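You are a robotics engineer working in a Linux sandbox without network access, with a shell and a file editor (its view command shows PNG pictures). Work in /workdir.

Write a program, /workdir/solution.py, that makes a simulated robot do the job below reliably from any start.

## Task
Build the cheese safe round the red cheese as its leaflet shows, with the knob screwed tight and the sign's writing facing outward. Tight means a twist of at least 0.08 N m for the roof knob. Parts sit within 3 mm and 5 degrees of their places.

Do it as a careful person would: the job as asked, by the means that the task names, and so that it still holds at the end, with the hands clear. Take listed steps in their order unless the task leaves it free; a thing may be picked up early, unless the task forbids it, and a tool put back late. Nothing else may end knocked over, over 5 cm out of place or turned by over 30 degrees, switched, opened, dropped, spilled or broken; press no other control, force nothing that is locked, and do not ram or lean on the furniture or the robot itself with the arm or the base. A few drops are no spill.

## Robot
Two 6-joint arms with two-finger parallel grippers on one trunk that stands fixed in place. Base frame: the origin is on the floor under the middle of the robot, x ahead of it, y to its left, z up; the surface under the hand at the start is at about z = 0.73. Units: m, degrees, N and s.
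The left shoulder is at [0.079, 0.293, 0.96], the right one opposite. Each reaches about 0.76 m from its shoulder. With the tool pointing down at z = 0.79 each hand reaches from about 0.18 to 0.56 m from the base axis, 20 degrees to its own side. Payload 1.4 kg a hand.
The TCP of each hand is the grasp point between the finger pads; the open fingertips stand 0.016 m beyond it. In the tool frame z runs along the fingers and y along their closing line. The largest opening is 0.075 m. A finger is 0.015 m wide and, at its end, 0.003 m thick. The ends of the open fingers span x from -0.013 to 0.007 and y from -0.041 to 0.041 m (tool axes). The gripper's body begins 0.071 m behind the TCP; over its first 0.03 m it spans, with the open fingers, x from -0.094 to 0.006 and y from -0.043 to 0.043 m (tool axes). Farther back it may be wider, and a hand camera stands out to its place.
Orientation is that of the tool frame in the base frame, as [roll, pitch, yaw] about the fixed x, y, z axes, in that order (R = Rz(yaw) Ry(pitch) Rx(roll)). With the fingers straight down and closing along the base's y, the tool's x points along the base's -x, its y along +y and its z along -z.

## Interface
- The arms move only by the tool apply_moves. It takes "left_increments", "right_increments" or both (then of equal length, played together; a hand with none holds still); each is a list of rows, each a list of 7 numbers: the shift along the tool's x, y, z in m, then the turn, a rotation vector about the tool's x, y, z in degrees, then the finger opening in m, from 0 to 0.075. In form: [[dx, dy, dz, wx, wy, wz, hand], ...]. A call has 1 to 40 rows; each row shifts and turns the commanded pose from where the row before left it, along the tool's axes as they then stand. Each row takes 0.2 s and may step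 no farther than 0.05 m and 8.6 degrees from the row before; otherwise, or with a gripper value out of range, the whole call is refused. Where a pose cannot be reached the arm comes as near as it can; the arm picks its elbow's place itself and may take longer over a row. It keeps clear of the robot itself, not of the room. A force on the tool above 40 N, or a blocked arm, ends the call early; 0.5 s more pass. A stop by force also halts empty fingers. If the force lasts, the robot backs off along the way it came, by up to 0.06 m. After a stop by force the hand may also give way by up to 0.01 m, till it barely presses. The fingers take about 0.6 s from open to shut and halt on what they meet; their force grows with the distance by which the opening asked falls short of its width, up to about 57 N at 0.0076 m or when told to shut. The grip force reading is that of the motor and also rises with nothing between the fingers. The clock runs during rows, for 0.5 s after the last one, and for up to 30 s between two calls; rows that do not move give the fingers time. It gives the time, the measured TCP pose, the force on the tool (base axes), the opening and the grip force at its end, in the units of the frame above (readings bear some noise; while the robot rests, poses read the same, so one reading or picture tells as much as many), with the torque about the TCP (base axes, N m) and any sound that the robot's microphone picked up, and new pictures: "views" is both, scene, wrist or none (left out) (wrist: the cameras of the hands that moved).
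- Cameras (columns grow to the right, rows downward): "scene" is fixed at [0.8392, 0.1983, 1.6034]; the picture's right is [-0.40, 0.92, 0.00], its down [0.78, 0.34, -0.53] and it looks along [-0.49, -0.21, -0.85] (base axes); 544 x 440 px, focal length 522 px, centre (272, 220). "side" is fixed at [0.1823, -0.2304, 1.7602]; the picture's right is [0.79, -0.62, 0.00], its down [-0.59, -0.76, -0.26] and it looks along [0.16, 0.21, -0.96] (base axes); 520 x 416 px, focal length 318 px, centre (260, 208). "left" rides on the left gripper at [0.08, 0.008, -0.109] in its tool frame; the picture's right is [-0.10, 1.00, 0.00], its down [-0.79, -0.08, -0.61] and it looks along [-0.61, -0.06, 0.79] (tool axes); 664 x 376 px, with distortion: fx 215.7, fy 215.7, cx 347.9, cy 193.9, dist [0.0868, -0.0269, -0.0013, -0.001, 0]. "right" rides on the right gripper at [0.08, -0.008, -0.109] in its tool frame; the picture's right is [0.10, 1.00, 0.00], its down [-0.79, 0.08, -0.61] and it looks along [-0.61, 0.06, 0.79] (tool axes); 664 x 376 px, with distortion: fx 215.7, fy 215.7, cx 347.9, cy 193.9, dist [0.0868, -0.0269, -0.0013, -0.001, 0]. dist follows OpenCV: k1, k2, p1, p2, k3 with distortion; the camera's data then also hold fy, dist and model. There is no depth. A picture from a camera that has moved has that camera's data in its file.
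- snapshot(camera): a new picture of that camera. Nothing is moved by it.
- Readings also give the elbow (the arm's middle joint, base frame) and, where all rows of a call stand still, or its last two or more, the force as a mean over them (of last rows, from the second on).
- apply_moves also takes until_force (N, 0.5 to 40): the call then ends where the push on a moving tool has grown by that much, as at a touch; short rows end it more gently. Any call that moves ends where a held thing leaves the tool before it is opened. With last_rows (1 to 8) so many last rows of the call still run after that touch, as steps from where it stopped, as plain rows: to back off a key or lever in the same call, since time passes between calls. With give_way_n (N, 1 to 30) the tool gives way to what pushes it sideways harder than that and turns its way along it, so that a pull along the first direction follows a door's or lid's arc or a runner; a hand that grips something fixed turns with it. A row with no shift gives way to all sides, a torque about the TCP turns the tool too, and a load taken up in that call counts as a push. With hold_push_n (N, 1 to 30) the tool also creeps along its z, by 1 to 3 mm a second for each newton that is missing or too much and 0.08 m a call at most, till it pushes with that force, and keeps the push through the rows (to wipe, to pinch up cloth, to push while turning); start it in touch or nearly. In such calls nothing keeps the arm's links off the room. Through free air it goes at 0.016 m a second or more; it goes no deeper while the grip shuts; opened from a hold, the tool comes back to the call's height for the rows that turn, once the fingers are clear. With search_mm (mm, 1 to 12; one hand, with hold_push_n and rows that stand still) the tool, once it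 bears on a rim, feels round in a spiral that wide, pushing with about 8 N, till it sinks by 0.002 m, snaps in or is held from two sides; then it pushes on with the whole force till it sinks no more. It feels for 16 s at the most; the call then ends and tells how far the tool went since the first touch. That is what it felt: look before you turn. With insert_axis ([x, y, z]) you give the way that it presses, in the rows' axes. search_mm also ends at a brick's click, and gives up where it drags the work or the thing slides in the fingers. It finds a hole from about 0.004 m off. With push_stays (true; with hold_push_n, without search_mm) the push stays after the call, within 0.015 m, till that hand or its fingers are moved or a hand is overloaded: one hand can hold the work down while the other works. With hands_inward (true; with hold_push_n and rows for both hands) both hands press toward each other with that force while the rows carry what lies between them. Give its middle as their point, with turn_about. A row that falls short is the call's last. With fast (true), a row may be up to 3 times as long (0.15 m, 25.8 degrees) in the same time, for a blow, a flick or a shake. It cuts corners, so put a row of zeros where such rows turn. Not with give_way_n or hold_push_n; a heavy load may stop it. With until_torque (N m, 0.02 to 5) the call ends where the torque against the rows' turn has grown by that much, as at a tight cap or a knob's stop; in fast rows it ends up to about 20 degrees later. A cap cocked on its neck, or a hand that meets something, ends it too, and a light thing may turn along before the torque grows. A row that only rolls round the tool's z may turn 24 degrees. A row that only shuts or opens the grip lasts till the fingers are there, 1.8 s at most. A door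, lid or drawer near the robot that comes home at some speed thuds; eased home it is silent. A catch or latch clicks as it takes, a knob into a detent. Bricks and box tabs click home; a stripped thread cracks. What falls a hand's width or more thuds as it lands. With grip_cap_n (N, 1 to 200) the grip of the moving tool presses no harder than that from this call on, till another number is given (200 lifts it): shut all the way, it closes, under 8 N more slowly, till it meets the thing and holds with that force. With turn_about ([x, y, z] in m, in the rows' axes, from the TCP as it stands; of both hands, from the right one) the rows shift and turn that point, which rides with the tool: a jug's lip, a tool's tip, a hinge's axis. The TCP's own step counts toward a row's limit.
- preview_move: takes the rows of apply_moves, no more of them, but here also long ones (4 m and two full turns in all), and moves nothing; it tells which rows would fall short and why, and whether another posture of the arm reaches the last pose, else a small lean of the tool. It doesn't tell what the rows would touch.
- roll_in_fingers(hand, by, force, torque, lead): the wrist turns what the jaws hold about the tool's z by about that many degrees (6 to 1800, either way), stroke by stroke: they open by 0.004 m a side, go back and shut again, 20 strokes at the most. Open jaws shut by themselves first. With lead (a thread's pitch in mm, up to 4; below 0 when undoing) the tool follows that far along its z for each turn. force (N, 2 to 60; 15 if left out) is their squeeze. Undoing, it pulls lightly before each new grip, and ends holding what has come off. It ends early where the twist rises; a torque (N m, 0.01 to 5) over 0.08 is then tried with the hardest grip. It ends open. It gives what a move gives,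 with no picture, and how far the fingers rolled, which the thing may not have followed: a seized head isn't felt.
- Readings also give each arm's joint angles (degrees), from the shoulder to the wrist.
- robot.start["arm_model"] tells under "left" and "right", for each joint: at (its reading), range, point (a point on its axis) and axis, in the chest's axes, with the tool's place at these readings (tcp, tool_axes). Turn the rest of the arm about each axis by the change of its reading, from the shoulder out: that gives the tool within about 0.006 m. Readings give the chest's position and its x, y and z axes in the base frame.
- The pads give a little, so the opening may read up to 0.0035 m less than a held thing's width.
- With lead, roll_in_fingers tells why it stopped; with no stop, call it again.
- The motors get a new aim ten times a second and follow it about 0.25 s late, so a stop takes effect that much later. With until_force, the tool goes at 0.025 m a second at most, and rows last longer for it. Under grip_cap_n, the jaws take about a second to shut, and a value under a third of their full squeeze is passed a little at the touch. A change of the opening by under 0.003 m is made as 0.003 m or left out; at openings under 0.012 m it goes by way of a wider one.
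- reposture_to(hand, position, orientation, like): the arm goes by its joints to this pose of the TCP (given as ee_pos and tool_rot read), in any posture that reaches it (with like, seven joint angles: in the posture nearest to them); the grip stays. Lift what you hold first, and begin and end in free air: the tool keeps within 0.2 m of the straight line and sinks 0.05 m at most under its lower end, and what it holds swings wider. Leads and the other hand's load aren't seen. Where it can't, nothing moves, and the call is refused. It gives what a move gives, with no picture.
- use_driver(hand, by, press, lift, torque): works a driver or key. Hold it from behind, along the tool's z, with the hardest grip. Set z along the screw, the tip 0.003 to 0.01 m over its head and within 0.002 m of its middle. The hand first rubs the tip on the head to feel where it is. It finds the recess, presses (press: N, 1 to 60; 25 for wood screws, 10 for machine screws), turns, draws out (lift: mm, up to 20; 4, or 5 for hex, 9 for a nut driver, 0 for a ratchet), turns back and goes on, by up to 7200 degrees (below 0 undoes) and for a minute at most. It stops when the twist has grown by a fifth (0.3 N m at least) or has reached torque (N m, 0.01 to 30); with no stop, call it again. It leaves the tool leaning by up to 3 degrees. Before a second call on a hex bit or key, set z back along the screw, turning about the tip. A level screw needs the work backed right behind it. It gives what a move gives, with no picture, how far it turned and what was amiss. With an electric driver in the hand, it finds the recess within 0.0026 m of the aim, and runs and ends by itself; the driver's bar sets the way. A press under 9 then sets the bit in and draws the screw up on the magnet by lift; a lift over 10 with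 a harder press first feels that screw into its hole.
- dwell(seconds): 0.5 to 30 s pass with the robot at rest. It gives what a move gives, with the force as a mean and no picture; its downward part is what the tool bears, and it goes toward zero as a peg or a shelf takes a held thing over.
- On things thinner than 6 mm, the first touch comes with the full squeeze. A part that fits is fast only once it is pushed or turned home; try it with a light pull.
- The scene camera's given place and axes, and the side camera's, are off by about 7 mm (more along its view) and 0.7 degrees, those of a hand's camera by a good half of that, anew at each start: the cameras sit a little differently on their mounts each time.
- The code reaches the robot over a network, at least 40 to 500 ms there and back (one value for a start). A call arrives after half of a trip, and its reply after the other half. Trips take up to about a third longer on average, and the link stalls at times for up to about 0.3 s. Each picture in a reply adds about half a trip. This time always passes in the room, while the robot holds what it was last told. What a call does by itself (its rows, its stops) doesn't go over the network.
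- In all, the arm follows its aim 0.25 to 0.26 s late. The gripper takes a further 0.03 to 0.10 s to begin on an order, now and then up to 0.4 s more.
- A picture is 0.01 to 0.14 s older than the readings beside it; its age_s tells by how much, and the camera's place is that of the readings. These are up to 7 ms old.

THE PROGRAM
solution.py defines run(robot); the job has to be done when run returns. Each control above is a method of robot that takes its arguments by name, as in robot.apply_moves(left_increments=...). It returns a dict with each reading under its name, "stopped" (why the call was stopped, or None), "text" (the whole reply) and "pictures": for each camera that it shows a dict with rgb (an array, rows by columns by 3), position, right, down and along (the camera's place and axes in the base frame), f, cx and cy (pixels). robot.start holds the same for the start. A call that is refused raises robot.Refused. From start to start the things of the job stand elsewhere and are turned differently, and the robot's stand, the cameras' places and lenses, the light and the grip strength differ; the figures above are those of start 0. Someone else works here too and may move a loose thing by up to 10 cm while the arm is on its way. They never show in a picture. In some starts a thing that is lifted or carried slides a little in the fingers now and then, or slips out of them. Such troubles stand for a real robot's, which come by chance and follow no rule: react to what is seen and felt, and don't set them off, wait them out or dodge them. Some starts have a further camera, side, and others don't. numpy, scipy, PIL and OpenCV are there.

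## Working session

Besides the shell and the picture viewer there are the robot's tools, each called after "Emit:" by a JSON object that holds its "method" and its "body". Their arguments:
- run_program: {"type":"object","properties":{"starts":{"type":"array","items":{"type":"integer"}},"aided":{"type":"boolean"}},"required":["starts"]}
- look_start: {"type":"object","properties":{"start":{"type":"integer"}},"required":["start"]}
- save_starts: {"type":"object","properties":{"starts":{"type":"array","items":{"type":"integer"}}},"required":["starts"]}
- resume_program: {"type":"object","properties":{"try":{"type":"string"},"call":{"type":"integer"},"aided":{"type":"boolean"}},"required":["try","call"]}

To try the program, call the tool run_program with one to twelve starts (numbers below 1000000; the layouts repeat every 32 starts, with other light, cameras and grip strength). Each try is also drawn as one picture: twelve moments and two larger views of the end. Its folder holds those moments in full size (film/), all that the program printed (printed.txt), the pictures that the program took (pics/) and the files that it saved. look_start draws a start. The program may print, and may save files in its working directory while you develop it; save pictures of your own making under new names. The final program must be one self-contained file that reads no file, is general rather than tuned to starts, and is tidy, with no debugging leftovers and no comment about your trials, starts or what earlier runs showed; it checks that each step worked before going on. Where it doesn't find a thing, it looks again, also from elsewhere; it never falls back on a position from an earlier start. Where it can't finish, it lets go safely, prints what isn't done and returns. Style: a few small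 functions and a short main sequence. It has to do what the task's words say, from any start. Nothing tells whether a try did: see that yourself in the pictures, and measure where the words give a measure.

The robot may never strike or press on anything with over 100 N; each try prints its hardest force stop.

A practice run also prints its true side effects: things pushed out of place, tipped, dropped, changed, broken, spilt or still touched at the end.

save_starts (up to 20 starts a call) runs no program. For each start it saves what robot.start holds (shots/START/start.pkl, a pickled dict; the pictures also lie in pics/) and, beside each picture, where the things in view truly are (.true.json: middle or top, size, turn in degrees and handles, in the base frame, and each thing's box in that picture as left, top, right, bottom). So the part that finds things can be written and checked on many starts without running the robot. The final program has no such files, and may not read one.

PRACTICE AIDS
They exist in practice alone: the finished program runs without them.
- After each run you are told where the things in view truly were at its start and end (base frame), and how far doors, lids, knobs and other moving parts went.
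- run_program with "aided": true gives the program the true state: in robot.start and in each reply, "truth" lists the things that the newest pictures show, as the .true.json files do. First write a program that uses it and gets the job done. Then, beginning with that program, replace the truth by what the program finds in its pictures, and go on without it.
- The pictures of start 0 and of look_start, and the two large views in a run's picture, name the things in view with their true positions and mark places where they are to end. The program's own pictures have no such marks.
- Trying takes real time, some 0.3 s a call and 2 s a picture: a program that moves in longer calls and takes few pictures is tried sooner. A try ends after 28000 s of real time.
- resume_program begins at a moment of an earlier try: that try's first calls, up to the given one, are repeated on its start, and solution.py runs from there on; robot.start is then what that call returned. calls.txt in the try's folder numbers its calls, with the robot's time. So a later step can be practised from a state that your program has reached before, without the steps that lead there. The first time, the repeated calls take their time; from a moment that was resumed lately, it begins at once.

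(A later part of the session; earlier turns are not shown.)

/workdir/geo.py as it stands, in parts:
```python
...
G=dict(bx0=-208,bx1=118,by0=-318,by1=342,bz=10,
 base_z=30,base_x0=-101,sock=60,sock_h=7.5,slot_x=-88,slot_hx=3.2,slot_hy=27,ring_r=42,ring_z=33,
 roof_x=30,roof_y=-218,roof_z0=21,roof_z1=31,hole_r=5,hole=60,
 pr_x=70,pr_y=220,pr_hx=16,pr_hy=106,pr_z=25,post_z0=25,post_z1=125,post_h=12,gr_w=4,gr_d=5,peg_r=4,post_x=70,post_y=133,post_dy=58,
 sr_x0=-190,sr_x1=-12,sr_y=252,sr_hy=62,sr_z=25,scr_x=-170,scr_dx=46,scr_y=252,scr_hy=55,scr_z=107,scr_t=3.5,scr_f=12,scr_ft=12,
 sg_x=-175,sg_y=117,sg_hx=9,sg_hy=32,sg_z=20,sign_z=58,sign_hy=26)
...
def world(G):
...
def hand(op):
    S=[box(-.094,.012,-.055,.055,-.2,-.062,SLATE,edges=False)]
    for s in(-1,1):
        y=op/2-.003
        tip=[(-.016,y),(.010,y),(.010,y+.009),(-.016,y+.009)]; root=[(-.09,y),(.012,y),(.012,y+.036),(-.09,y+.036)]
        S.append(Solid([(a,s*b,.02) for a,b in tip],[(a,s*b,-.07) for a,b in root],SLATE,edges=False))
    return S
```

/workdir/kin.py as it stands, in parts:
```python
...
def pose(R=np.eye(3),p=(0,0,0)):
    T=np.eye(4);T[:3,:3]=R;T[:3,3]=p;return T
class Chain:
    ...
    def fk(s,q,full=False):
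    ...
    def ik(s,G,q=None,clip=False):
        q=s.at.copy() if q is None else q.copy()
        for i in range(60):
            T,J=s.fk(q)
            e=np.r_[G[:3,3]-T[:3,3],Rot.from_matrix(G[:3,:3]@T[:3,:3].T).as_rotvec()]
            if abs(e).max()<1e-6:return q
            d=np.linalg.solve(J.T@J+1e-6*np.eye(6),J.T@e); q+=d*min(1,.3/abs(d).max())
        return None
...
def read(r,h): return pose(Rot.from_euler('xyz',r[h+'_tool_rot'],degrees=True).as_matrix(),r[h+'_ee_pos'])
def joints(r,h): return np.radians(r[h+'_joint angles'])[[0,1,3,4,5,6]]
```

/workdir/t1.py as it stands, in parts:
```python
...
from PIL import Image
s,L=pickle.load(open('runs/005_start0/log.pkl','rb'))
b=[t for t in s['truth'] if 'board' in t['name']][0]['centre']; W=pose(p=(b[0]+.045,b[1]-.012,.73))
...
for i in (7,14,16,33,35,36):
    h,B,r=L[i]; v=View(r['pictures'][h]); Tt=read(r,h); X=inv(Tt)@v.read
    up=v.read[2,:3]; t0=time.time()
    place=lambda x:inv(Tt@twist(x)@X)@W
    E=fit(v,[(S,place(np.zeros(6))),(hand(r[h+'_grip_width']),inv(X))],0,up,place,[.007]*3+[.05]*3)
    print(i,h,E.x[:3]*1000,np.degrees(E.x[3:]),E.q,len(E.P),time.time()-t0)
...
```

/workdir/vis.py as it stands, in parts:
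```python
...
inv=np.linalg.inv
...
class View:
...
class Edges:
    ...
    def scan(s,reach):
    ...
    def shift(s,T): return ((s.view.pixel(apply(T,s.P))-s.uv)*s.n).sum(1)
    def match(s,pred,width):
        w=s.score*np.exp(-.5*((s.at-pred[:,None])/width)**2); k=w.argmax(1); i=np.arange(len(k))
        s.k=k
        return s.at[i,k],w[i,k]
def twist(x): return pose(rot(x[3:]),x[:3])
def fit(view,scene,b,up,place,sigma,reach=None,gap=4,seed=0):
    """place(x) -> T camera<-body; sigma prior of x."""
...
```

View /workdir/v/a.png

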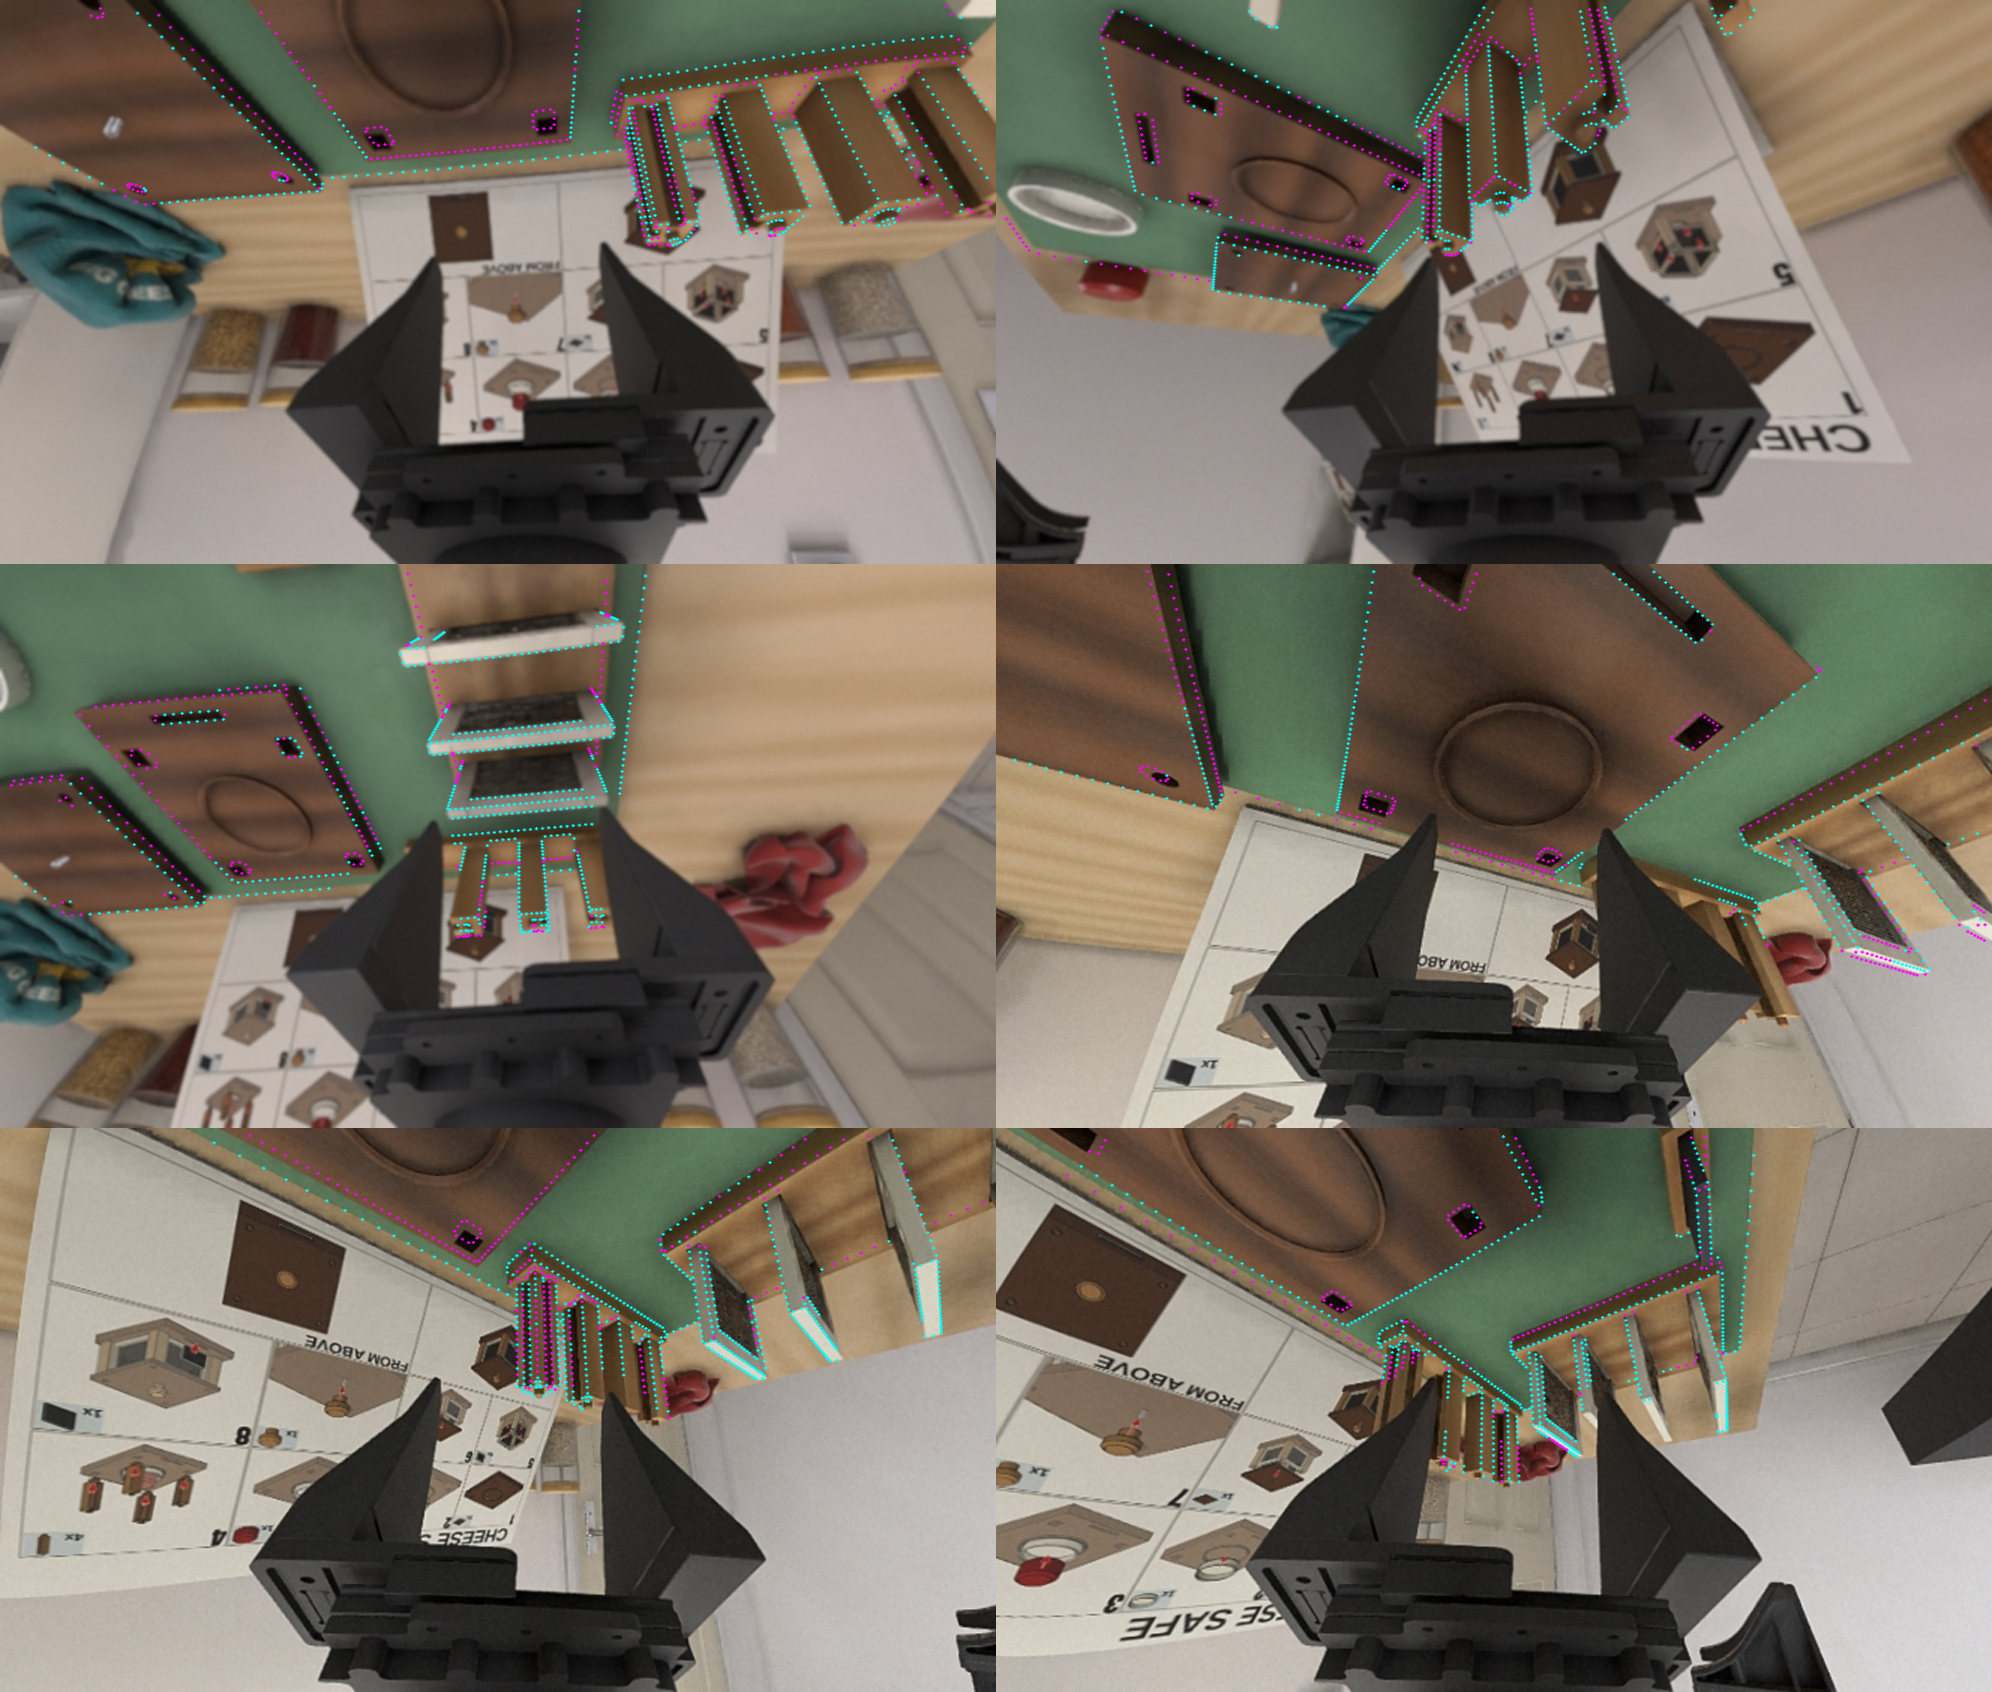

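```bash
cd /workdir; cat > ba.py <<'E'
from geo import *
from kin import *
import sys,time,json,os
from PIL import Image
if os.path.exists('G.json'): G.update(json.load(open('G.json')))
else: G.update(base_z=34,sock=62,hole=62,roof_z1=32)
fixed=['bz','post_x','post_y','post_dy','scr_x','scr_dx','scr_y','scr_z','roof_x','roof_y','ring_r','ring_z','sign_z']
free=[k for k in G if k not in fixed]
F=[]
for run in ('005_start0','005_start6','005_start21'):
    s,L=pickle.load(open(f'runs/{run}/log.pkl','rb'))
    b=[t for t in s['truth'] if 'board' in t['name']][0]['centre']; W=pose(p=(b[0]+.045,b[1]-.012,.73))
    for i,(h,B,r) in enumerate(L):
        if i in(2,3,4,5,6,25,26,27,28,29): continue
        v=View(r['pictures'][h]); F.append(dict(run=run,i=i,h=h,v=v,Tt=read(r,h),W=W,op=r[h+'_grip_width'],q=joints(r,h),cmd=B,force=r[h+'_contact_force']))
if os.path.exists('ba_poses.pkl'):
    for f,T in zip(F,pickle.load(open('ba_poses.pkl','rb'))): f['T']=T
S=world(G)
for f in F:
    v=f['v']; f['X']=X=inv(f['Tt'])@v.read; f['hand']=(hand(f['op']),inv(X))
    if 'T' not in f:
        place=lambda x:inv(f['Tt']@twist(x)@X)@f['W']
        E=fit(v,[(S,place(np.zeros(6))),f['hand']],0,v.read[2,:3],place,[.007]*3+[.05]*3); f['T']=E.T
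cams=sorted({(f['run'],f['h']) for f in F}); bias=np.zeros(len(cams))
for it,width in enumerate(map(float,sys.argv[1:])):
    S=world(G); off=np.cumsum([0]+[len(x.V) for x in S]); V=np.vstack([x.V for x in S])
    dV=[(np.vstack([x.V for x in world({**G,k:G[k]+.01})])-V)/.01 for k in free]
    n=len(free)+len(cams); H=np.eye(n)*.05; g=np.zeros(n); keep=[]; qs=[]; rs=[]
    for f in F:
        v=f['v'];T=f['T']; E=Edges(v,[(S,T),f['hand']],0,T[:3,2]).scan(int(2*width+1))
        at,w=E.match(np.zeros(len(E.P)),width); c=cams.index((f['run'],f['h'])); sg=E.sign[np.arange(len(at)),E.k]
        r=at-bias[c]*sg; qs.append(w.mean()); w=w/(1+(r/(.5*width))**2); rs.append(np.median(abs(r[w>.1])))
        Jp=np.stack([E.shift(twist(d)@T)/1e-5 for d in np.eye(6)*1e-5],1)
        JP=np.stack([E.shift(T@pose(p=d))/1e-5 for d in np.eye(3)*1e-5],1)
        a=off[E.E[:,6].astype(int)]+E.E[:,7].astype(int); b=off[E.E[:,6].astype(int)]+E.E[:,8].astype(int); u=E.E[:,9:]
        Jg=np.c_[np.stack([((d[a]*(1-u)+d[b]*u)*JP).sum(1) for d in dV],1),np.outer(sg,np.eye(len(cams))[c])]
        A=inv(Jp.T@(w[:,None]*Jp)+np.diag([1e4]*3+[1e3]*3)); Bm=Jp.T@(w[:,None]*Jg); gp=Jp.T@(w*r)
        H+=Jg.T@(w[:,None]*Jg)-Bm.T@A@Bm; g+=Jg.T@(w*r)-Bm.T@A@gp; keep.append((A,Bm,gp))
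    d=np.linalg.solve(H,g)*1.3
    for k,x in zip(free,d): G[k]+=x
    bias+=d[len(free):]
    for f,(A,Bm,gp) in zip(F,keep): f['T']=twist(A@(gp*1.3-Bm@d))@f['T']
    print(it,np.mean(qs).round(3),np.mean(rs).round(3),np.sort(qs)[:4].round(2))
print({k:round(float(v),2) for k,v in G.items()}); print(bias)
json.dump(G,open('G.json','w')); pickle.dump([f['T'] for f in F],open('ba_poses.pkl','wb'))
pickle.dump([{k:v for k,v in f.items() if k not in('v','hand')}|{'qual':q} for f,q in zip(F,qs)],open('ba_frames.pkl','wb'))
E
time python3 ba.py 5 5 4 3 3 2 2 1.5 1.5 1.2 1 1 1
```

```text
0 0.452 0.413 [0.27 0.28 0.28 0.29]
1 0.465 0.263 [0.28 0.28 0.28 0.28]
2 0.459 0.224 [0.25 0.25 0.25 0.27]
3 0.452 0.196 [0.22 0.23 0.23 0.25]
4 0.452 0.187 [0.22 0.23 0.24 0.25]
5 0.441 0.168 [0.18 0.19 0.21 0.22]
6 0.441 0.162 [0.18 0.19 0.21 0.21]
7 0.433 0.151 [0.15 0.16 0.18 0.19]
8 0.433 0.148 [0.15 0.16 0.18 0.19]
9 0.426 0.14 [0.13 0.14 0.16 0.17]
10 0.418 0.134 [0.12 0.12 0.15 0.15]
11 0.418 0.133 [0.12 0.12 0.15 0.15]
12 0.418 0.133 [0.12 0.12 0.15 0.15]
{'bx0': -207.36, 'bx1': 116.84, 'by0': -317.21, 'by1': 341.67, 'bz': 10.0, 'base_z': 34.13, 'base_x0': -100.84, 'sock': 62.0, 'sock_h': 7.41, 'slot_x': -88.99, 'slot_hx': 3.18, 'slot_hy': 27.05, 'ring_r': 42.0, 'ring_z': 33.0, 'roof_x': 30.0, 'roof_y': -218.0, 'roof_z0': 21.55, 'roof_z1': 33.34, 'hole_r': 4.95, 'hole': 62.99, 'pr_x': 70.28, 'pr_y': 220.11, 'pr_hx': 17.93, 'pr_hy': 104.94, 'pr_z': 27.7, 'post_z0': 24.24, 'post_z1': 123.08, 'post_h': 11.85, 'gr_w': 4.25, 'gr_d': 5.93, 'peg_r': 3.89, 'post_x': 70.0, 'post_y': 133.0, 'post_dy': 58.0, 'sr_x0': -186.79, 'sr_x1': -15.06, 'sr_y': 251.95, 'sr_hy': 64.85, 'sr_z': 29.88, 'scr_x': -170.0, 'scr_dx': 46.0, 'scr_y': 252.0, 'scr_hy': 54.63, 'scr_z': 107.0, 'scr_t': 3.34, 'scr_f':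 13.4, 'scr_ft': 13.32, 'sg_x': -174.91, 'sg_y': 117.04, 'sg_hx': 9.84, 'sg_hy': 31.88, 'sg_z': 22.04, 'sign_z': 58.0, 'sign_hy': 26.09}
[-0.1998 -0.0518 -0.1445 -0.1338 -0.0618 -0.1367]
real	1m18.896s
user	2m19.372s
sys	0m0.687s
```

```bash
cd /workdir; export OMP_NUM_THREADS=1; cat > t2.py <<'E'
from geo import *
from kin import *
import json
from PIL import Image
G.update(json.load(open('G.json'))); S=world(G)
F=pickle.load(open('ba_frames.pkl','rb')); logs={r:pickle.load(open(f'runs/{r}/log.pkl','rb'))[1] for r in {f['run'] for f in F}}
out=[]
for f in F:
    h,B,r=logs[f['run']][f['i']]; v=View(r['pictures'][h]); X=f['X']
    place=lambda x:inv(f['Tt']@twist(x)@X)@f['W']
    E=fit(v,[(S,place(np.zeros(6))),(hand(f['op']),inv(X))],0,v.read[2,:3],place,[.007]*3+[.05]*3)
    flag=''
    if E.q>f['qual']+.02: f['T']=E.T; flag='better'
    if E.q<f['qual']-.05: flag='WORSE'
    D=inv(f['Tt'])@f['W']@inv(f['T'])@inv(X)
    if flag or f['run']=='005_start0': print(f['run'],f['i'],h,round(f['qual'],2),round(E.q,2),flag,(f['Tt'][:3,:3]@D[:3,3]*1000).round(1),Rot.from_matrix(D[:3,:3]).as_rotvec(degrees=True).round(1),np.degrees(f['q']).round())
pickle.dump([f['T'] for f in F],open('ba_poses.pkl','wb'))
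E
python3 t2.py
```

```text
005_start0 0 right 0.12 0.14  [-12.6  -1.2  22.1] [1.4 0.4 0.4] [-10.   3. 101.  76.  90. -10.]
005_start0 1 left 0.47 0.47  [-3.9  1.6  5.8] [ 0.5 -1.2 -0.1] [24. 18. 87. 61. 96. 23.]
005_start0 7 left 0.43 0.43  [-5.2  1.5  5. ] [ 0.4 -0.9 -0.1] [ 35.  43.  65.  47. 106.  31.]
005_start0 8 left 0.41 0.42  [-4.4  1.8  4.7] [ 0.4 -0.9 -0.1] [ 39.  53.  62.  45. 106.  36.]
005_start0 9 left 0.32 0.33  [-3.5  2.8  4.7] [-0.2 -0.8  0.4] [38. 49. 72. 35. 87. -6.]
005_start0 10 left 0.45 0.45  [0.7 5.4 4.6] [-0.6 -0.3  0.3] [ 39.  47.  76.  34.  71. -36.]
005_start0 11 left 0.4 0.4  [-4.2  3.2  5. ] [-0.  -0.9  0.1] [39. 30. 81. 40. 94.  8.]
005_start0 12 left 0.48 0.48  [-5.2  0.1  6. ] [ 0.4 -1.   0.1] [19. 44. 60. 52. 98. 17.]
005_start0 13 left 0.46 0.47  [-3.9  1.   5.8] [ 0.2 -1.   0.1] [ 6. 52. 48. 62. 92.  5.]
005_start0 14 left 0.35 0.36  [-2.5  5.2  5.4] [-0.5 -0.7  0.3] [ 11.  39.  71.  45.  74. -30.]
005_start0 15 left 0.53 0.54  [-4.7 -1.1  5.8] [ 0.9 -0.7 -0.3] [ 15.  38.  70.  57. 110.  52.]
005_start0 16 left 0.46 0.46  [-2.1  0.5  5.4] [ 0.2 -1.3  0.2] [10. 32. 78. 70. 90. 10.]
005_start0 17 left 0.45 0.45  [-2.3  3.3  5.9] [-0.7 -0.9  0.3] [ 11.   8. 116.  39.  79. -32.]
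005_start0 18 left 0.42 0.43  [0.7 3.9 5.1] [-0.9  0.1  0.9] [  5.  13. 111.  53.  60. -85.]
005_start0 19 left 0.43 0.43  [0.7 6.1 1.3] [-0.4  0.3  1.6] [  -9.   20.  106.   70.   32. -108.]
005_start0 20 left 0.47 0.47  [-2.4 -0.   5.8] [ 1.4 -0.7 -0. ] [ 14.  15. 106.  59.  90.  74.]
005_start0 21 left 0.46 0.46  [-1.9  1.5  5.2] [ 0.5 -1.3 -0.1] [34. 24. 99. 58. 90. 34.]
005_start0 22 left 0.44 0.45  [-1.9  0.7  5.1] [ 0.5 -1.3 -0.1] [36. 18. 91. 71. 90. 35.]
005_start0 23 left 0.46 0.46  [-2.2  2.6  4.6] [-0.1 -1.5  0.2] [-19.   6.  98.  76.  91. -19.]
005_start0 24 right 0.43 0.43  [-2.8 -2.  -0. ] [-1.1  1.7  6.7] [15. 23. 83. 70. 91. 15.]
005_start0 30 right 0.49 0.49  [-2.9 -0.1 -1.4] [-1.1  1.8  6.4] [ 8. 45. 77. 43. 92.  7.]
005_start0 31 right 0.39 0.39  [-4.6 -3.  -2.4] [-1.7  0.4  6.7] [  7.  33. 101.  22.  72. -34.]
005_start0 32 right 0.45 0.45  [-3.7 -9.2 -2. ] [-1.6  0.3  7. ] [ 22.  34.  89.  43.  75. -45.]
005_start0 33 right 0.48 0.48  [-2.4 -8.9 -4.3] [-0.8  1.9  6.4] [34. 49. 70. 40. 91.  4.]
005_start0 34 right 0.42 0.42  [-0.9 -7.3 -6.8] [0.2 2.3 5.8] [ 37.  42.  79.  34. 107.  33.]
005_start0 35 right 0.53 0.53  [-2.  -9.5 -9. ] [-0.7  2.2  6.1] [39. 35. 79. 26. 90. -1.]
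005_start0 36 right 0.55 0.55  [ -2.1 -11.4  -7.3] [-0.9  1.9  6.4] [ 45.  34.  82.  35.  83. -12.]
005_start0 37 right 0.36 0.26 WORSE [ -1.7 -11.7  -4.3] [-0.7  2.1  6.5] [52. 37. 84. 48. 90.  2.]
005_start0 38 right 0.39 0.39  [-3.6 -8.3 -3.1] [-0.5  2.1  6.2] [ 44.  28. 106.  36.  92.  14.]
005_start0 39 right 0.15 0.14  [-4.1 11.1  9.9] [ 0.5 -3.3  2.6] [ 18.  27. 110.  44.  90.  18.]
005_start0 40 right 0.15 0.16  [-4.1 -3.1  2.8] [-0.4 -0.5  2.3] [ -5.  21. 116.  43.  90.  -6.]
005_start0 41 right 0.12 0.13  [-0.4 -8.2 -1.3] [-0.3 -0.5 -1.7] [-5. 12. 99. 69. 90. -6.]
```

```bash
cd /workdir; export OMP_NUM_THREADS=1; cat > t3.py <<'E'
from geo import *
from kin import *
from scipy.optimize import least_squares
F=pickle.load(open('ba_frames.pkl','rb'))
def grav(c,q):
    T,J,A,P=c.fk(q,True)
    pts=[(P[1]+P[2])/2,(P[2]+P[3])/2,P[3],P[4],P[5]+T[:3,2]*.04]; m=[1.3,1.0,.45,.4,.75]; first=[1,2,3,4,5]
    tau=np.zeros(6)
    for p,mm,k in zip(pts,m,first):
        for j in range(k+1): tau[j]+=A[j]@np.cross(p-P[j],[0,0,-9.8*mm])
    return tau
for run in sorted({f['run'] for f in F}):
    s,L=pickle.load(open(f'runs/{run}/log.pkl','rb'))
    for h in('left','right'):
        c=Chain(s,h); ff=[f for f in F if f['run']==run and f['h']==h and f['qual']>.3]
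        for f in ff:
            f['qq']=c.ik(f['Tt'],f['q']); f['tau']=grav(c,f['qq']); f['dq']=c.ik(f['cmd'],f['q']); f['dq']=f['dq']-f['qq'] if f['dq'] is not None else np.zeros(6)
        X=pose(Rot.from_matrix([f['X'][:3,:3] for f in ff]).mean().as_matrix(),np.mean([f['X'][:3,3] for f in ff],0))
        for mode in range(2):
            def res(x,raw=False):
                o=[]
                for f in ff:
                    q=f['qq']+x[:6]+(mode>0)*x[12:18]*f['tau']
                    Tm=f['W']@inv(f['T'])@inv(X@twist(x[6:12])); Tp=c.fk(q)[0]
                    o.append(np.r_[(Tm[:3,3]-Tp[:3,3])*1000,Rot.from_matrix(Tm[:3,:3]@Tp[:3,:3].T).as_rotvec(degrees=True)])
                o=np.array(o)
                if raw: return o
                return np.r_[(o/[.5,.5,.5,.15,.15,.15]).ravel(),x[:6]/.05,x[6:9]/.003,x[9:12]/.005,x[12:]/.01]
            x=least_squares(res,np.zeros(18),loss='soft_l1').x; o=res(x,True)
            print(run,h,len(ff),'rms',o.std(0).round(2),'dq',np.degrees(x[:6]).round(1),'X',(x[6:9]*1000).round(1),np.degrees(x[9:12]).round(1),'C',np.degrees(x[12:]).round(2))
E
python3 t3.py
```

```text
005_start0 left 18 rms [0.51 0.94 0.96 0.17 0.25 0.14] dq [ 0.1 -0.6  1.2 -1.4  0.2 -0. ] X [ 1.6  2.1 -7.4] [-0.2 -0.1 -0.1] C [0. 0. 0. 0. 0. 0.]
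005_start0 left 18 rms [0.47 0.75 0.43 0.17 0.08 0.14] dq [ 0.1 -1.8  0.7 -1.7  0.2 -0. ] X [ 1.6  2.  -6. ] [-0.1 -0.1 -0.1] C [-0.    0.08  0.16  0.32  0.21  0.  ]
005_start0 right 10 rms [1.6  2.72 1.64 0.27 0.19 0.15] dq [-1.4  0.9 -0.3  1.1 -1.5  5. ] X [-1.6  0.2 -2.8] [0.1 0.  0.1] C [0. 0. 0. 0. 0. 0.]
005_start0 right 10 rms [1.3  2.77 1.46 0.3  0.08 0.15] dq [-1.4  1.  -2.3  1.2 -1.4  5. ] X [-1.2 -2.3 -1.1] [0.1 0.1 0.1] C [ 0.   -0.04  0.31  0.65 -0.13 -0.  ]
005_start21 left 18 rms [1.05 2.56 0.85 0.16 0.27 0.15] dq [-0.3  1.3 -1.1  1.5 -0.4 -1. ] X [ 1.1  1.9 -1.9] [0.3 0.6 0.2] C [0. 0. 0. 0. 0. 0.]
005_start21 left 18 rms [0.87 2.61 0.72 0.15 0.12 0.14] dq [-0.4  1.3 -1.3  1.9 -0.4 -1. ] X [ 0.7 -1.   0.6] [0.1 0.6 0.3] C [-0.   -0.01 -0.07  1.12  0.4   0.  ]
005_start21 right 14 rms [0.96 2.58 1.37 0.39 0.25 0.1 ] dq [ 0.8 -1.3  1.6 -3.1  0.1 -2. ] X [ 0.9 -3.1  0.9] [-0.3 -0.1 -0.1] C [0. 0. 0. 0. 0. 0.]
005_start21 right 14 rms [0.72 2.43 0.96 0.28 0.16 0.1 ] dq [ 0.9 -4.1  3.1 -4.2  0.1 -2. ] X [ 0.2 -0.   2.6] [ 0.1 -0.1 -0.1] C [-0.    0.18  0.02 -0.12 -0.04  0.  ]
005_start6 left 18 rms [0.63 0.95 1.09 0.25 0.27 0.12] dq [ 0.3 -0.3  0.5 -0.8  0.7 -0.2] X [ 2.2 -2.2 -6.5] [0.2 0.4 0.2] C [0. 0. 0. 0. 0. 0.]
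005_start6 left 18 rms [0.6  0.79 0.66 0.25 0.1  0.12] dq [ 0.3 -1.5 -0.1 -1.1  0.7 -0.2] X [ 2.2 -2.5 -5.1] [0.2 0.4 0.2] C [0.   0.08 0.17 0.39 0.21 0.  ]
005_start6 right 14 rms [0.95 3.94 1.9  0.22 0.35 0.11] dq [-0.5  1.7 -1.3  2.   1.4 -0. ] X [4.  5.6 1.8] [-0.2 -0.1 -0.2] C [0. 0. 0. 0. 0. 0.]
005_start6 right 14 rms [0.81 3.97 1.43 0.25 0.23 0.11] dq [-0.5  1.9 -2.3  1.9  1.2  0. ] X [3.8 2.5 3.5] [-0.1 -0.2 -0.3] C [-0.   -0.05  0.1   1.16  0.2  -0.  ]
```

```bash
cd /workdir; export OMP_NUM_THREADS=1; cat >> t3.py <<'E'
        if (run,h) in (('005_start21','left'),('005_start6','right')):
            Xc=X@twist(x[6:12]); prev=None
            for f in ff:
                qt=c.ik(f['W']@inv(f['T'])@inv(Xc),f['qq']); d=np.degrees(qt-f['qq'])
                print('  ',f['i'],d.round(2),'q',np.degrees(f['qq']).round(),'cmd-q',np.degrees(f['dq']).round(2),'tau',f['tau'][1:].round(1))
E
python3 t3.py | grep '^   '
```

```text
   1 [-0.41  1.03 -1.51  2.35 -0.45 -0.92] q [16. 13. 93. 59. 94. 16.] cmd-q [ 0.14  0.46 -0.53 -0.22  0.07 -0.08] tau [ 7.6  5.7  0.5 -0.  -0. ]
   7 [-0.49  1.17 -1.65  2.7  -0.42 -1.05] q [ 30.  36.  77.  40. 105.  27.] cmd-q [ 0.08  0.07  0.11 -0.16  0.03  0.07] tau [10.8  5.9  0.8 -0.1 -0. ]
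   8 [-0.64  1.15 -1.75  2.65 -0.38 -1.21] q [ 35.  45.  77.  38. 104.  32.] cmd-q [ 0.14  0.2  -0.14 -0.17 -0.17  0.2 ] tau [11.5  5.6  0.6 -0.1 -0. ]
   9 [-0.65  1.06 -1.56  2.83 -0.42 -1.49] q [ 33.  42.  83.  30.  85. -11.] cmd-q [-0.1  -0.42 -0.14  0.17 -0.12 -0.06] tau [11.2  5.5  0.7  0.  -0. ]
   10 [-1.07  1.1  -1.68  3.13 -0.23 -1.7 ] q [ 34.  41.  86.  31.  70. -41.] cmd-q [ 0.04 -0.27 -0.27  0.3  -0.5  -0.15] tau [10.9  5.4  0.6  0.2 -0. ]
   11 [-0.38  0.91 -1.1   2.35 -0.32 -1.23] q [34. 24. 90. 36. 92.  3.] cmd-q [-0.15 -0.63 -0.26  0.39  0.1   0.64] tau [ 9.3  5.9  0.8 -0.  -0. ]
   12 [-0.06  1.35 -2.24  2.92 -0.34 -0.84] q [14. 40. 68. 48. 95. 12.] cmd-q [-0.09  0.6  -0.86  0.82  0.22  0.33] tau [11.3  5.9  0.7 -0.  -0. ]
   13 [ 0.    1.89 -3.43  3.49 -0.26 -0.62] q [ 0. 50. 50. 61. 90.  0.] cmd-q [-0.06  0.94 -1.49  1.45 -0.35 -0.15] tau [12.2  5.8  0.6 -0.  -0. ]
   14 [-0.52  1.22 -1.95  2.76 -0.33 -1.  ] q [  5.  37.  73.  46.  72. -36.] cmd-q [ 0.12 -0.4  -0.05  0.1  -0.41 -0.14] tau [11.   5.8  0.7  0.2 -0. ]
   15 [-0.14  1.48 -2.43  2.96 -0.44 -0.68] q [  9.  35.  75.  53. 108.  46.] cmd-q [0.14 0.02 0.03 0.09 0.13 0.44] tau [10.5  5.7  0.5 -0.2 -0. ]
   16 [ 0.1   1.26 -2.21  2.53 -0.32 -0.59] q [ 3. 31. 80. 70. 90.  3.] cmd-q [-0.07 -0.32  0.04  0.27 -0.3  -0.27] tau [ 9.6  5.3  0.2 -0.   0. ]
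   17 [-0.1   0.79 -1.1   1.88 -0.16 -0.74] q [  2.   8. 117.  41.  77. -41.] cmd-q [-0.18 -0.27  0.02 -0.03 -0.45 -0.1 ] tau [ 6.5  5.3  0.5  0.1 -0. ]
   18 [-0.36  1.2  -1.77  2.09 -0.23 -1.17] q [ -4.  14. 109.  59.  60. -95.] cmd-q [-0.18  0.3  -0.37  0.37 -0.28 -0.39] tau [ 7.1  5.   0.1  0.3 -0. ]
   19 [-0.3   1.36 -1.88  1.84 -0.21 -1.08] q [ -16.   23.  101.   78.   37. -117.] cmd-q [-1.58  2.6  -1.99  4.82 -2.34 -5.14] tau [ 7.9  4.6 -0.3  0.4 -0. ]
   20 [-0.1   1.18 -1.89  2.18 -0.37 -0.5 ] q [  5.  14. 108.  58.  89.  65.] cmd-q [ 0.43  0.3  -0.45  0.35  0.53  0.53] tau [7.1 5.1 0.2 0.  0. ]
   21 [-0.6   0.96 -1.66  2.39 -0.12 -0.97] q [ 27.  19. 106.  56.  90.  27.] cmd-q [ 0.42  0.32 -0.27 -0.13  0.49  0.02] tau [ 7.7  5.   0.2  0.  -0. ]
   22 [-0.51  1.11 -1.6   2.15 -0.09 -0.94] q [28. 12. 99. 69. 89. 28.] cmd-q [ 0.58 -0.11 -0.51  0.32  0.5   0.58] tau [7.  5.3 0.1 0.  0. ]
   23 [ 0.37  0.93 -1.31  1.81 -0.73 -0.3 ] q [-28.  11.  93.  76.  90. -28.] cmd-q [ 0.14  0.06 -0.05  0.08 -0.18  0.04] tau [ 6.9  5.3  0.2 -0.   0. ]
   0 [ 0.66  1.18 -0.6   1.14  0.95  1.1 ] q [-10.   3. 101.  75.  90. -10.] cmd-q [-0.29  0.05  0.01  0.09 -0.28 -0.19] tau [ 5.9  5.3  0.2 -0.   0. ]
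   24 [-0.24  1.36 -1.67  2.4   1.27  0.31] q [15. 23. 83. 69. 91. 15.] cmd-q [ 0.08  0.33 -0.41  0.01  0.14  0.18] tau [ 8.7  5.5  0.3 -0.  -0. ]
   30 [ 0.25  1.68 -2.65  3.32  1.29  0.73] q [ 7. 45. 78. 42. 92.  7.] cmd-q [-0.07  0.28 -0.13  0.06  0.06 -0.06] tau [11.3  5.4  0.5 -0.  -0. ]
   31 [ 0.1   1.73 -2.37  3.14  1.23  0.56] q [  7.  34. 101.  22.  72. -34.] cmd-q [-0.08 -0.71  0.7  -0.67 -0.12 -0.21] tau [ 9.8  5.2  0.7  0.2 -0. ]
   32 [-0.54  2.08 -3.    3.75  1.36  0.18] q [ 23.  35.  88.  43.  75. -45.] cmd-q [ 0.05  0.41 -0.18  0.17  0.18 -0.25] tau [10.2  5.4  0.5  0.1 -0. ]
   33 [-0.45  1.51 -2.13  3.07  1.42  0.05] q [34. 49. 71. 39. 91.  3.] cmd-q [ 0.22  0.74 -1.05  0.94  0.37  0.31] tau [12.   5.6  0.6 -0.  -0. ]
   34 [-0.41  1.34 -1.49  2.46  1.28 -0.06] q [ 37.  42.  79.  34. 107.  33.] cmd-q [ 0.23 -0.26 -0.16  0.05  0.37  0.26] tau [11.3  5.7  0.7 -0.1 -0. ]
   35 [-0.55  1.56 -1.54  2.74  1.23 -0.06] q [39. 35. 80. 26. 89. -1.] cmd-q [ 0.15 -0.16 -0.81  0.07 -0.11 -0.1 ] tau [10.9  6.1  1.   0.  -0. ]
   36 [-0.73  1.55 -1.65  3.01  1.41 -0.3 ] q [ 45.  34.  81.  36.  83. -12.] cmd-q [ 0.07 -0.15  0.03  0.34 -0.53 -0.49] tau [10.6  5.9  0.8  0.1 -0. ]
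   37 [-0.87  1.05 -0.9   2.35  1.66 -0.33] q [52. 37. 84. 49. 90.  1.] cmd-q [ 0.11  0.49 -0.22  0.43  0.16  0.41] tau [10.4  5.4  0.4 -0.  -0. ]
   38 [-0.65  1.02 -1.07  2.43  1.59 -0.32] q [ 43.  29. 106.  36.  92.  13.] cmd-q [-0.07 -0.6   0.48 -0.53  0.34  0.5 ] tau [ 8.9  4.8  0.4 -0.  -0. ]
   39 [-0.29  1.23 -1.74  2.41  1.54  0.05] q [ 18.  26. 110.  43.  90.  18.] cmd-q [ 0.02  0.27 -0.34  0.48 -0.03  0.32] tau [ 8.3  4.5  0.2 -0.  -0. ]
   40 [ 0.65  1.33 -1.47  1.84  1.14  1.12] q [ -5.  21. 116.  43.  90.  -5.] cmd-q [-0.16 -0.09 -0.13  0.35 -0.39 -0.26] tau [ 7.5  4.5  0.2 -0.   0. ]
   41 [ 0.55  1.56 -1.07  1.25  1.04  0.87] q [-5. 12. 99. 70. 90. -5.] cmd-q [-0.01 -0.14 -0.59  0.36 -0.34 -0.01] tau [ 7.1  5.3  0.1 -0.   0. ]
```

```bash
cd /workdir; export OMP_NUM_THREADS=1; python3 - <<'E'
import re
t=open('t3.py').read().split("        if (run,h) in")[0]
t=t.replace("Tm=f['W']@inv","Tm=f['W']@twist(x[18:24])@inv").replace("x[12:]/.01]","x[12:18]/.005,x[18:21]/.02,x[21:]/.01]").replace("np.zeros(18)","np.zeros(24)").replace("np.degrees(x[12:]).round(2))","np.degrees(x[13:17]).round(2),'W',(x[18:21]*1000).round(1),np.degrees(x[21:]).round(1))")
open('t3.py','w').write(t)
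E
python3 t3.py
```

```text
005_start0 left 18 rms [0.53 0.8  0.54 0.07 0.2  0.15] dq [-0.1  0.2  0.7 -1.4 -0.  -0.1] X [ 2.1  3.4 -6.7] [-0.  -0.2 -0.2] C [-0.  0. -0.  0.] W [ 1.1 -0.5 -2.7] [-0.1  0.6 -0. ]
005_start0 left 18 rms [0.45 0.67 0.21 0.06 0.08 0.13] dq [ 0.  -0.9  0.4 -1.4  0.1 -0. ] X [ 1.9  2.7 -5.9] [-0.1 -0.2 -0.2] C [0.06 0.11 0.26 0.23] W [-0.3  0.2 -2.9] [0.  0.6 0. ]
005_start0 right 10 rms [0.26 1.1  0.35 0.13 0.12 0.13] dq [-0.7  0.8  0.4  1.3 -2.1  5.9] X [-0.7 -0.5 -2.9] [ 0.1 -0.1 -0. ] C [-0.  0. -0.  0.] W [-11.1   5.4  -3.7] [ 0.3  1.1 -0. ]
005_start0 right 10 rms [0.43 0.88 0.21 0.07 0.07 0.13] dq [-0.7 -0.1  0.1  1.  -2.   5.9] X [-0.6 -1.6 -1.8] [ 0.2 -0.1 -0. ] C [0.05 0.13 0.28 0.05] W [-11.9   4.8  -4.9] [ 0.2  1.1 -0. ]
005_start21 left 18 rms [0.55 0.95 0.56 0.07 0.24 0.14] dq [-0.3  0.5  0.2  1.5 -0.7 -0.8] X [ 0.8  2.  -4.1] [0.3 0.5 0.2] C [ 0. -0. -0. -0.] W [-9.  -0.6  1. ] [-0.3  0.5  0. ]
005_start21 left 18 rms [0.34 0.87 0.29 0.06 0.08 0.13] dq [-0.2 -0.4  0.1  1.5 -0.5 -0.7] X [ 0.3  0.6 -2.7] [0.2 0.6 0.3] C [0.06 0.06 0.54 0.3 ] W [-10.5  -0.2  -0.4] [-0.1  0.6  0.1]
005_start21 right 14 rms [0.66 0.84 0.36 0.1  0.22 0.13] dq [-0.1  0.3  0.5 -3.6 -0.4 -2.8] X [0.4 2.7 2.4] [ 0.1  0.  -0. ] C [ 0. -0. -0.  0.] W [ 9.9 -1.4 -3.1] [0.1 0.5 0.1]
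005_start21 right 14 rms [0.66 0.68 0.26 0.06 0.07 0.11] dq [ 0.  -0.8  0.8 -4.  -0.3 -2.8] X [0.3 1.2 4.1] [ 0.2 -0.  -0. ] C [0.06 0.03 0.48 0.04] W [ 9.2 -1.7 -4.8] [0.  0.5 0.1]
005_start6 left 18 rms [0.49 0.82 0.44 0.07 0.21 0.13] dq [ 0.   0.7  0.1 -0.9  0.4 -0.3] X [ 3.4 -0.  -6.6] [0.4 0.2 0.1] C [-0.  0. -0.  0.] W [ 0.   0.5 -3.9] [-0.2  0.9 -0. ]
005_start6 left 18 rms [0.42 0.67 0.15 0.05 0.08 0.11] dq [ 0.1 -0.3 -0.1 -0.9  0.5 -0.2] X [ 3.2 -0.8 -5.7] [0.4 0.3 0.1] C [0.06 0.1  0.3  0.27] W [-1.5  1.1 -4.4] [-0.   0.9  0. ]
005_start6 right 14 rms [0.72 0.73 0.7  0.12 0.29 0.13] dq [ 0.3 -0.   1.   2.2  1.3  0.9] X [ 3.   4.2 -0.7] [-0.2 -0.2 -0.2] C [-0. -0.  0.  0.] W [-15.9  -1.2   1.8] [ 0.   0.8 -0. ]
005_start6 right 14 rms [0.74 0.65 0.56 0.06 0.13 0.12] dq [ 0.4 -1.   1.   1.6  1.3  0.9] X [2.7 2.8 1.3] [-0.  -0.2 -0.2] C [0.08 0.09 0.54 0.13] W [-16.3  -2.1  -1.6] [-0.1  0.9 -0.1]
```

```bash
cd /workdir; export OMP_NUM_THREADS=1; cat > t4.py <<'E'
from geo import *
from kin import *
from PIL import Image, ImageDraw
s,L=pickle.load(open('runs/005_start0/log.pkl','rb'))
ims=[]
for i in (35,27,29):
    h,B,r=L[i]; a=r['pictures'][h]['rgb'].astype(float); print(r[h+'_grip_width'])
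    a=(255*np.clip(a/160,0,1)**.6).astype(np.uint8)
    x0,y0,x1,y1=(160,150,530,310) if i==35 else (220,150,470,310)
    im=Image.fromarray(a).crop((x0,y0,x1,y1)); k=4 if i==35 else 3
    im=im.resize((im.width*k,im.height*k),Image.BICUBIC); d=ImageDraw.Draw(im)
    for x in range(x0,x1,20): d.text(((x-x0+.5)*k,0),'|%d'%x,fill=(255,0,0))
    for y in range(y0+10,y1,20): d.text((0,(y-y0+.5)*k-5),'-%d'%y,fill=(255,0,0))
    ims.append(im)
W=Image.new('RGB',(1500,1120)); W.paste(ims[0],(0,0));W.paste(ims[1],(0,640));W.paste(ims[2],(750,640)); W.save('v/a.png')
E
python3 t4.py
```

```text
0.075
0.0299
0.0
```

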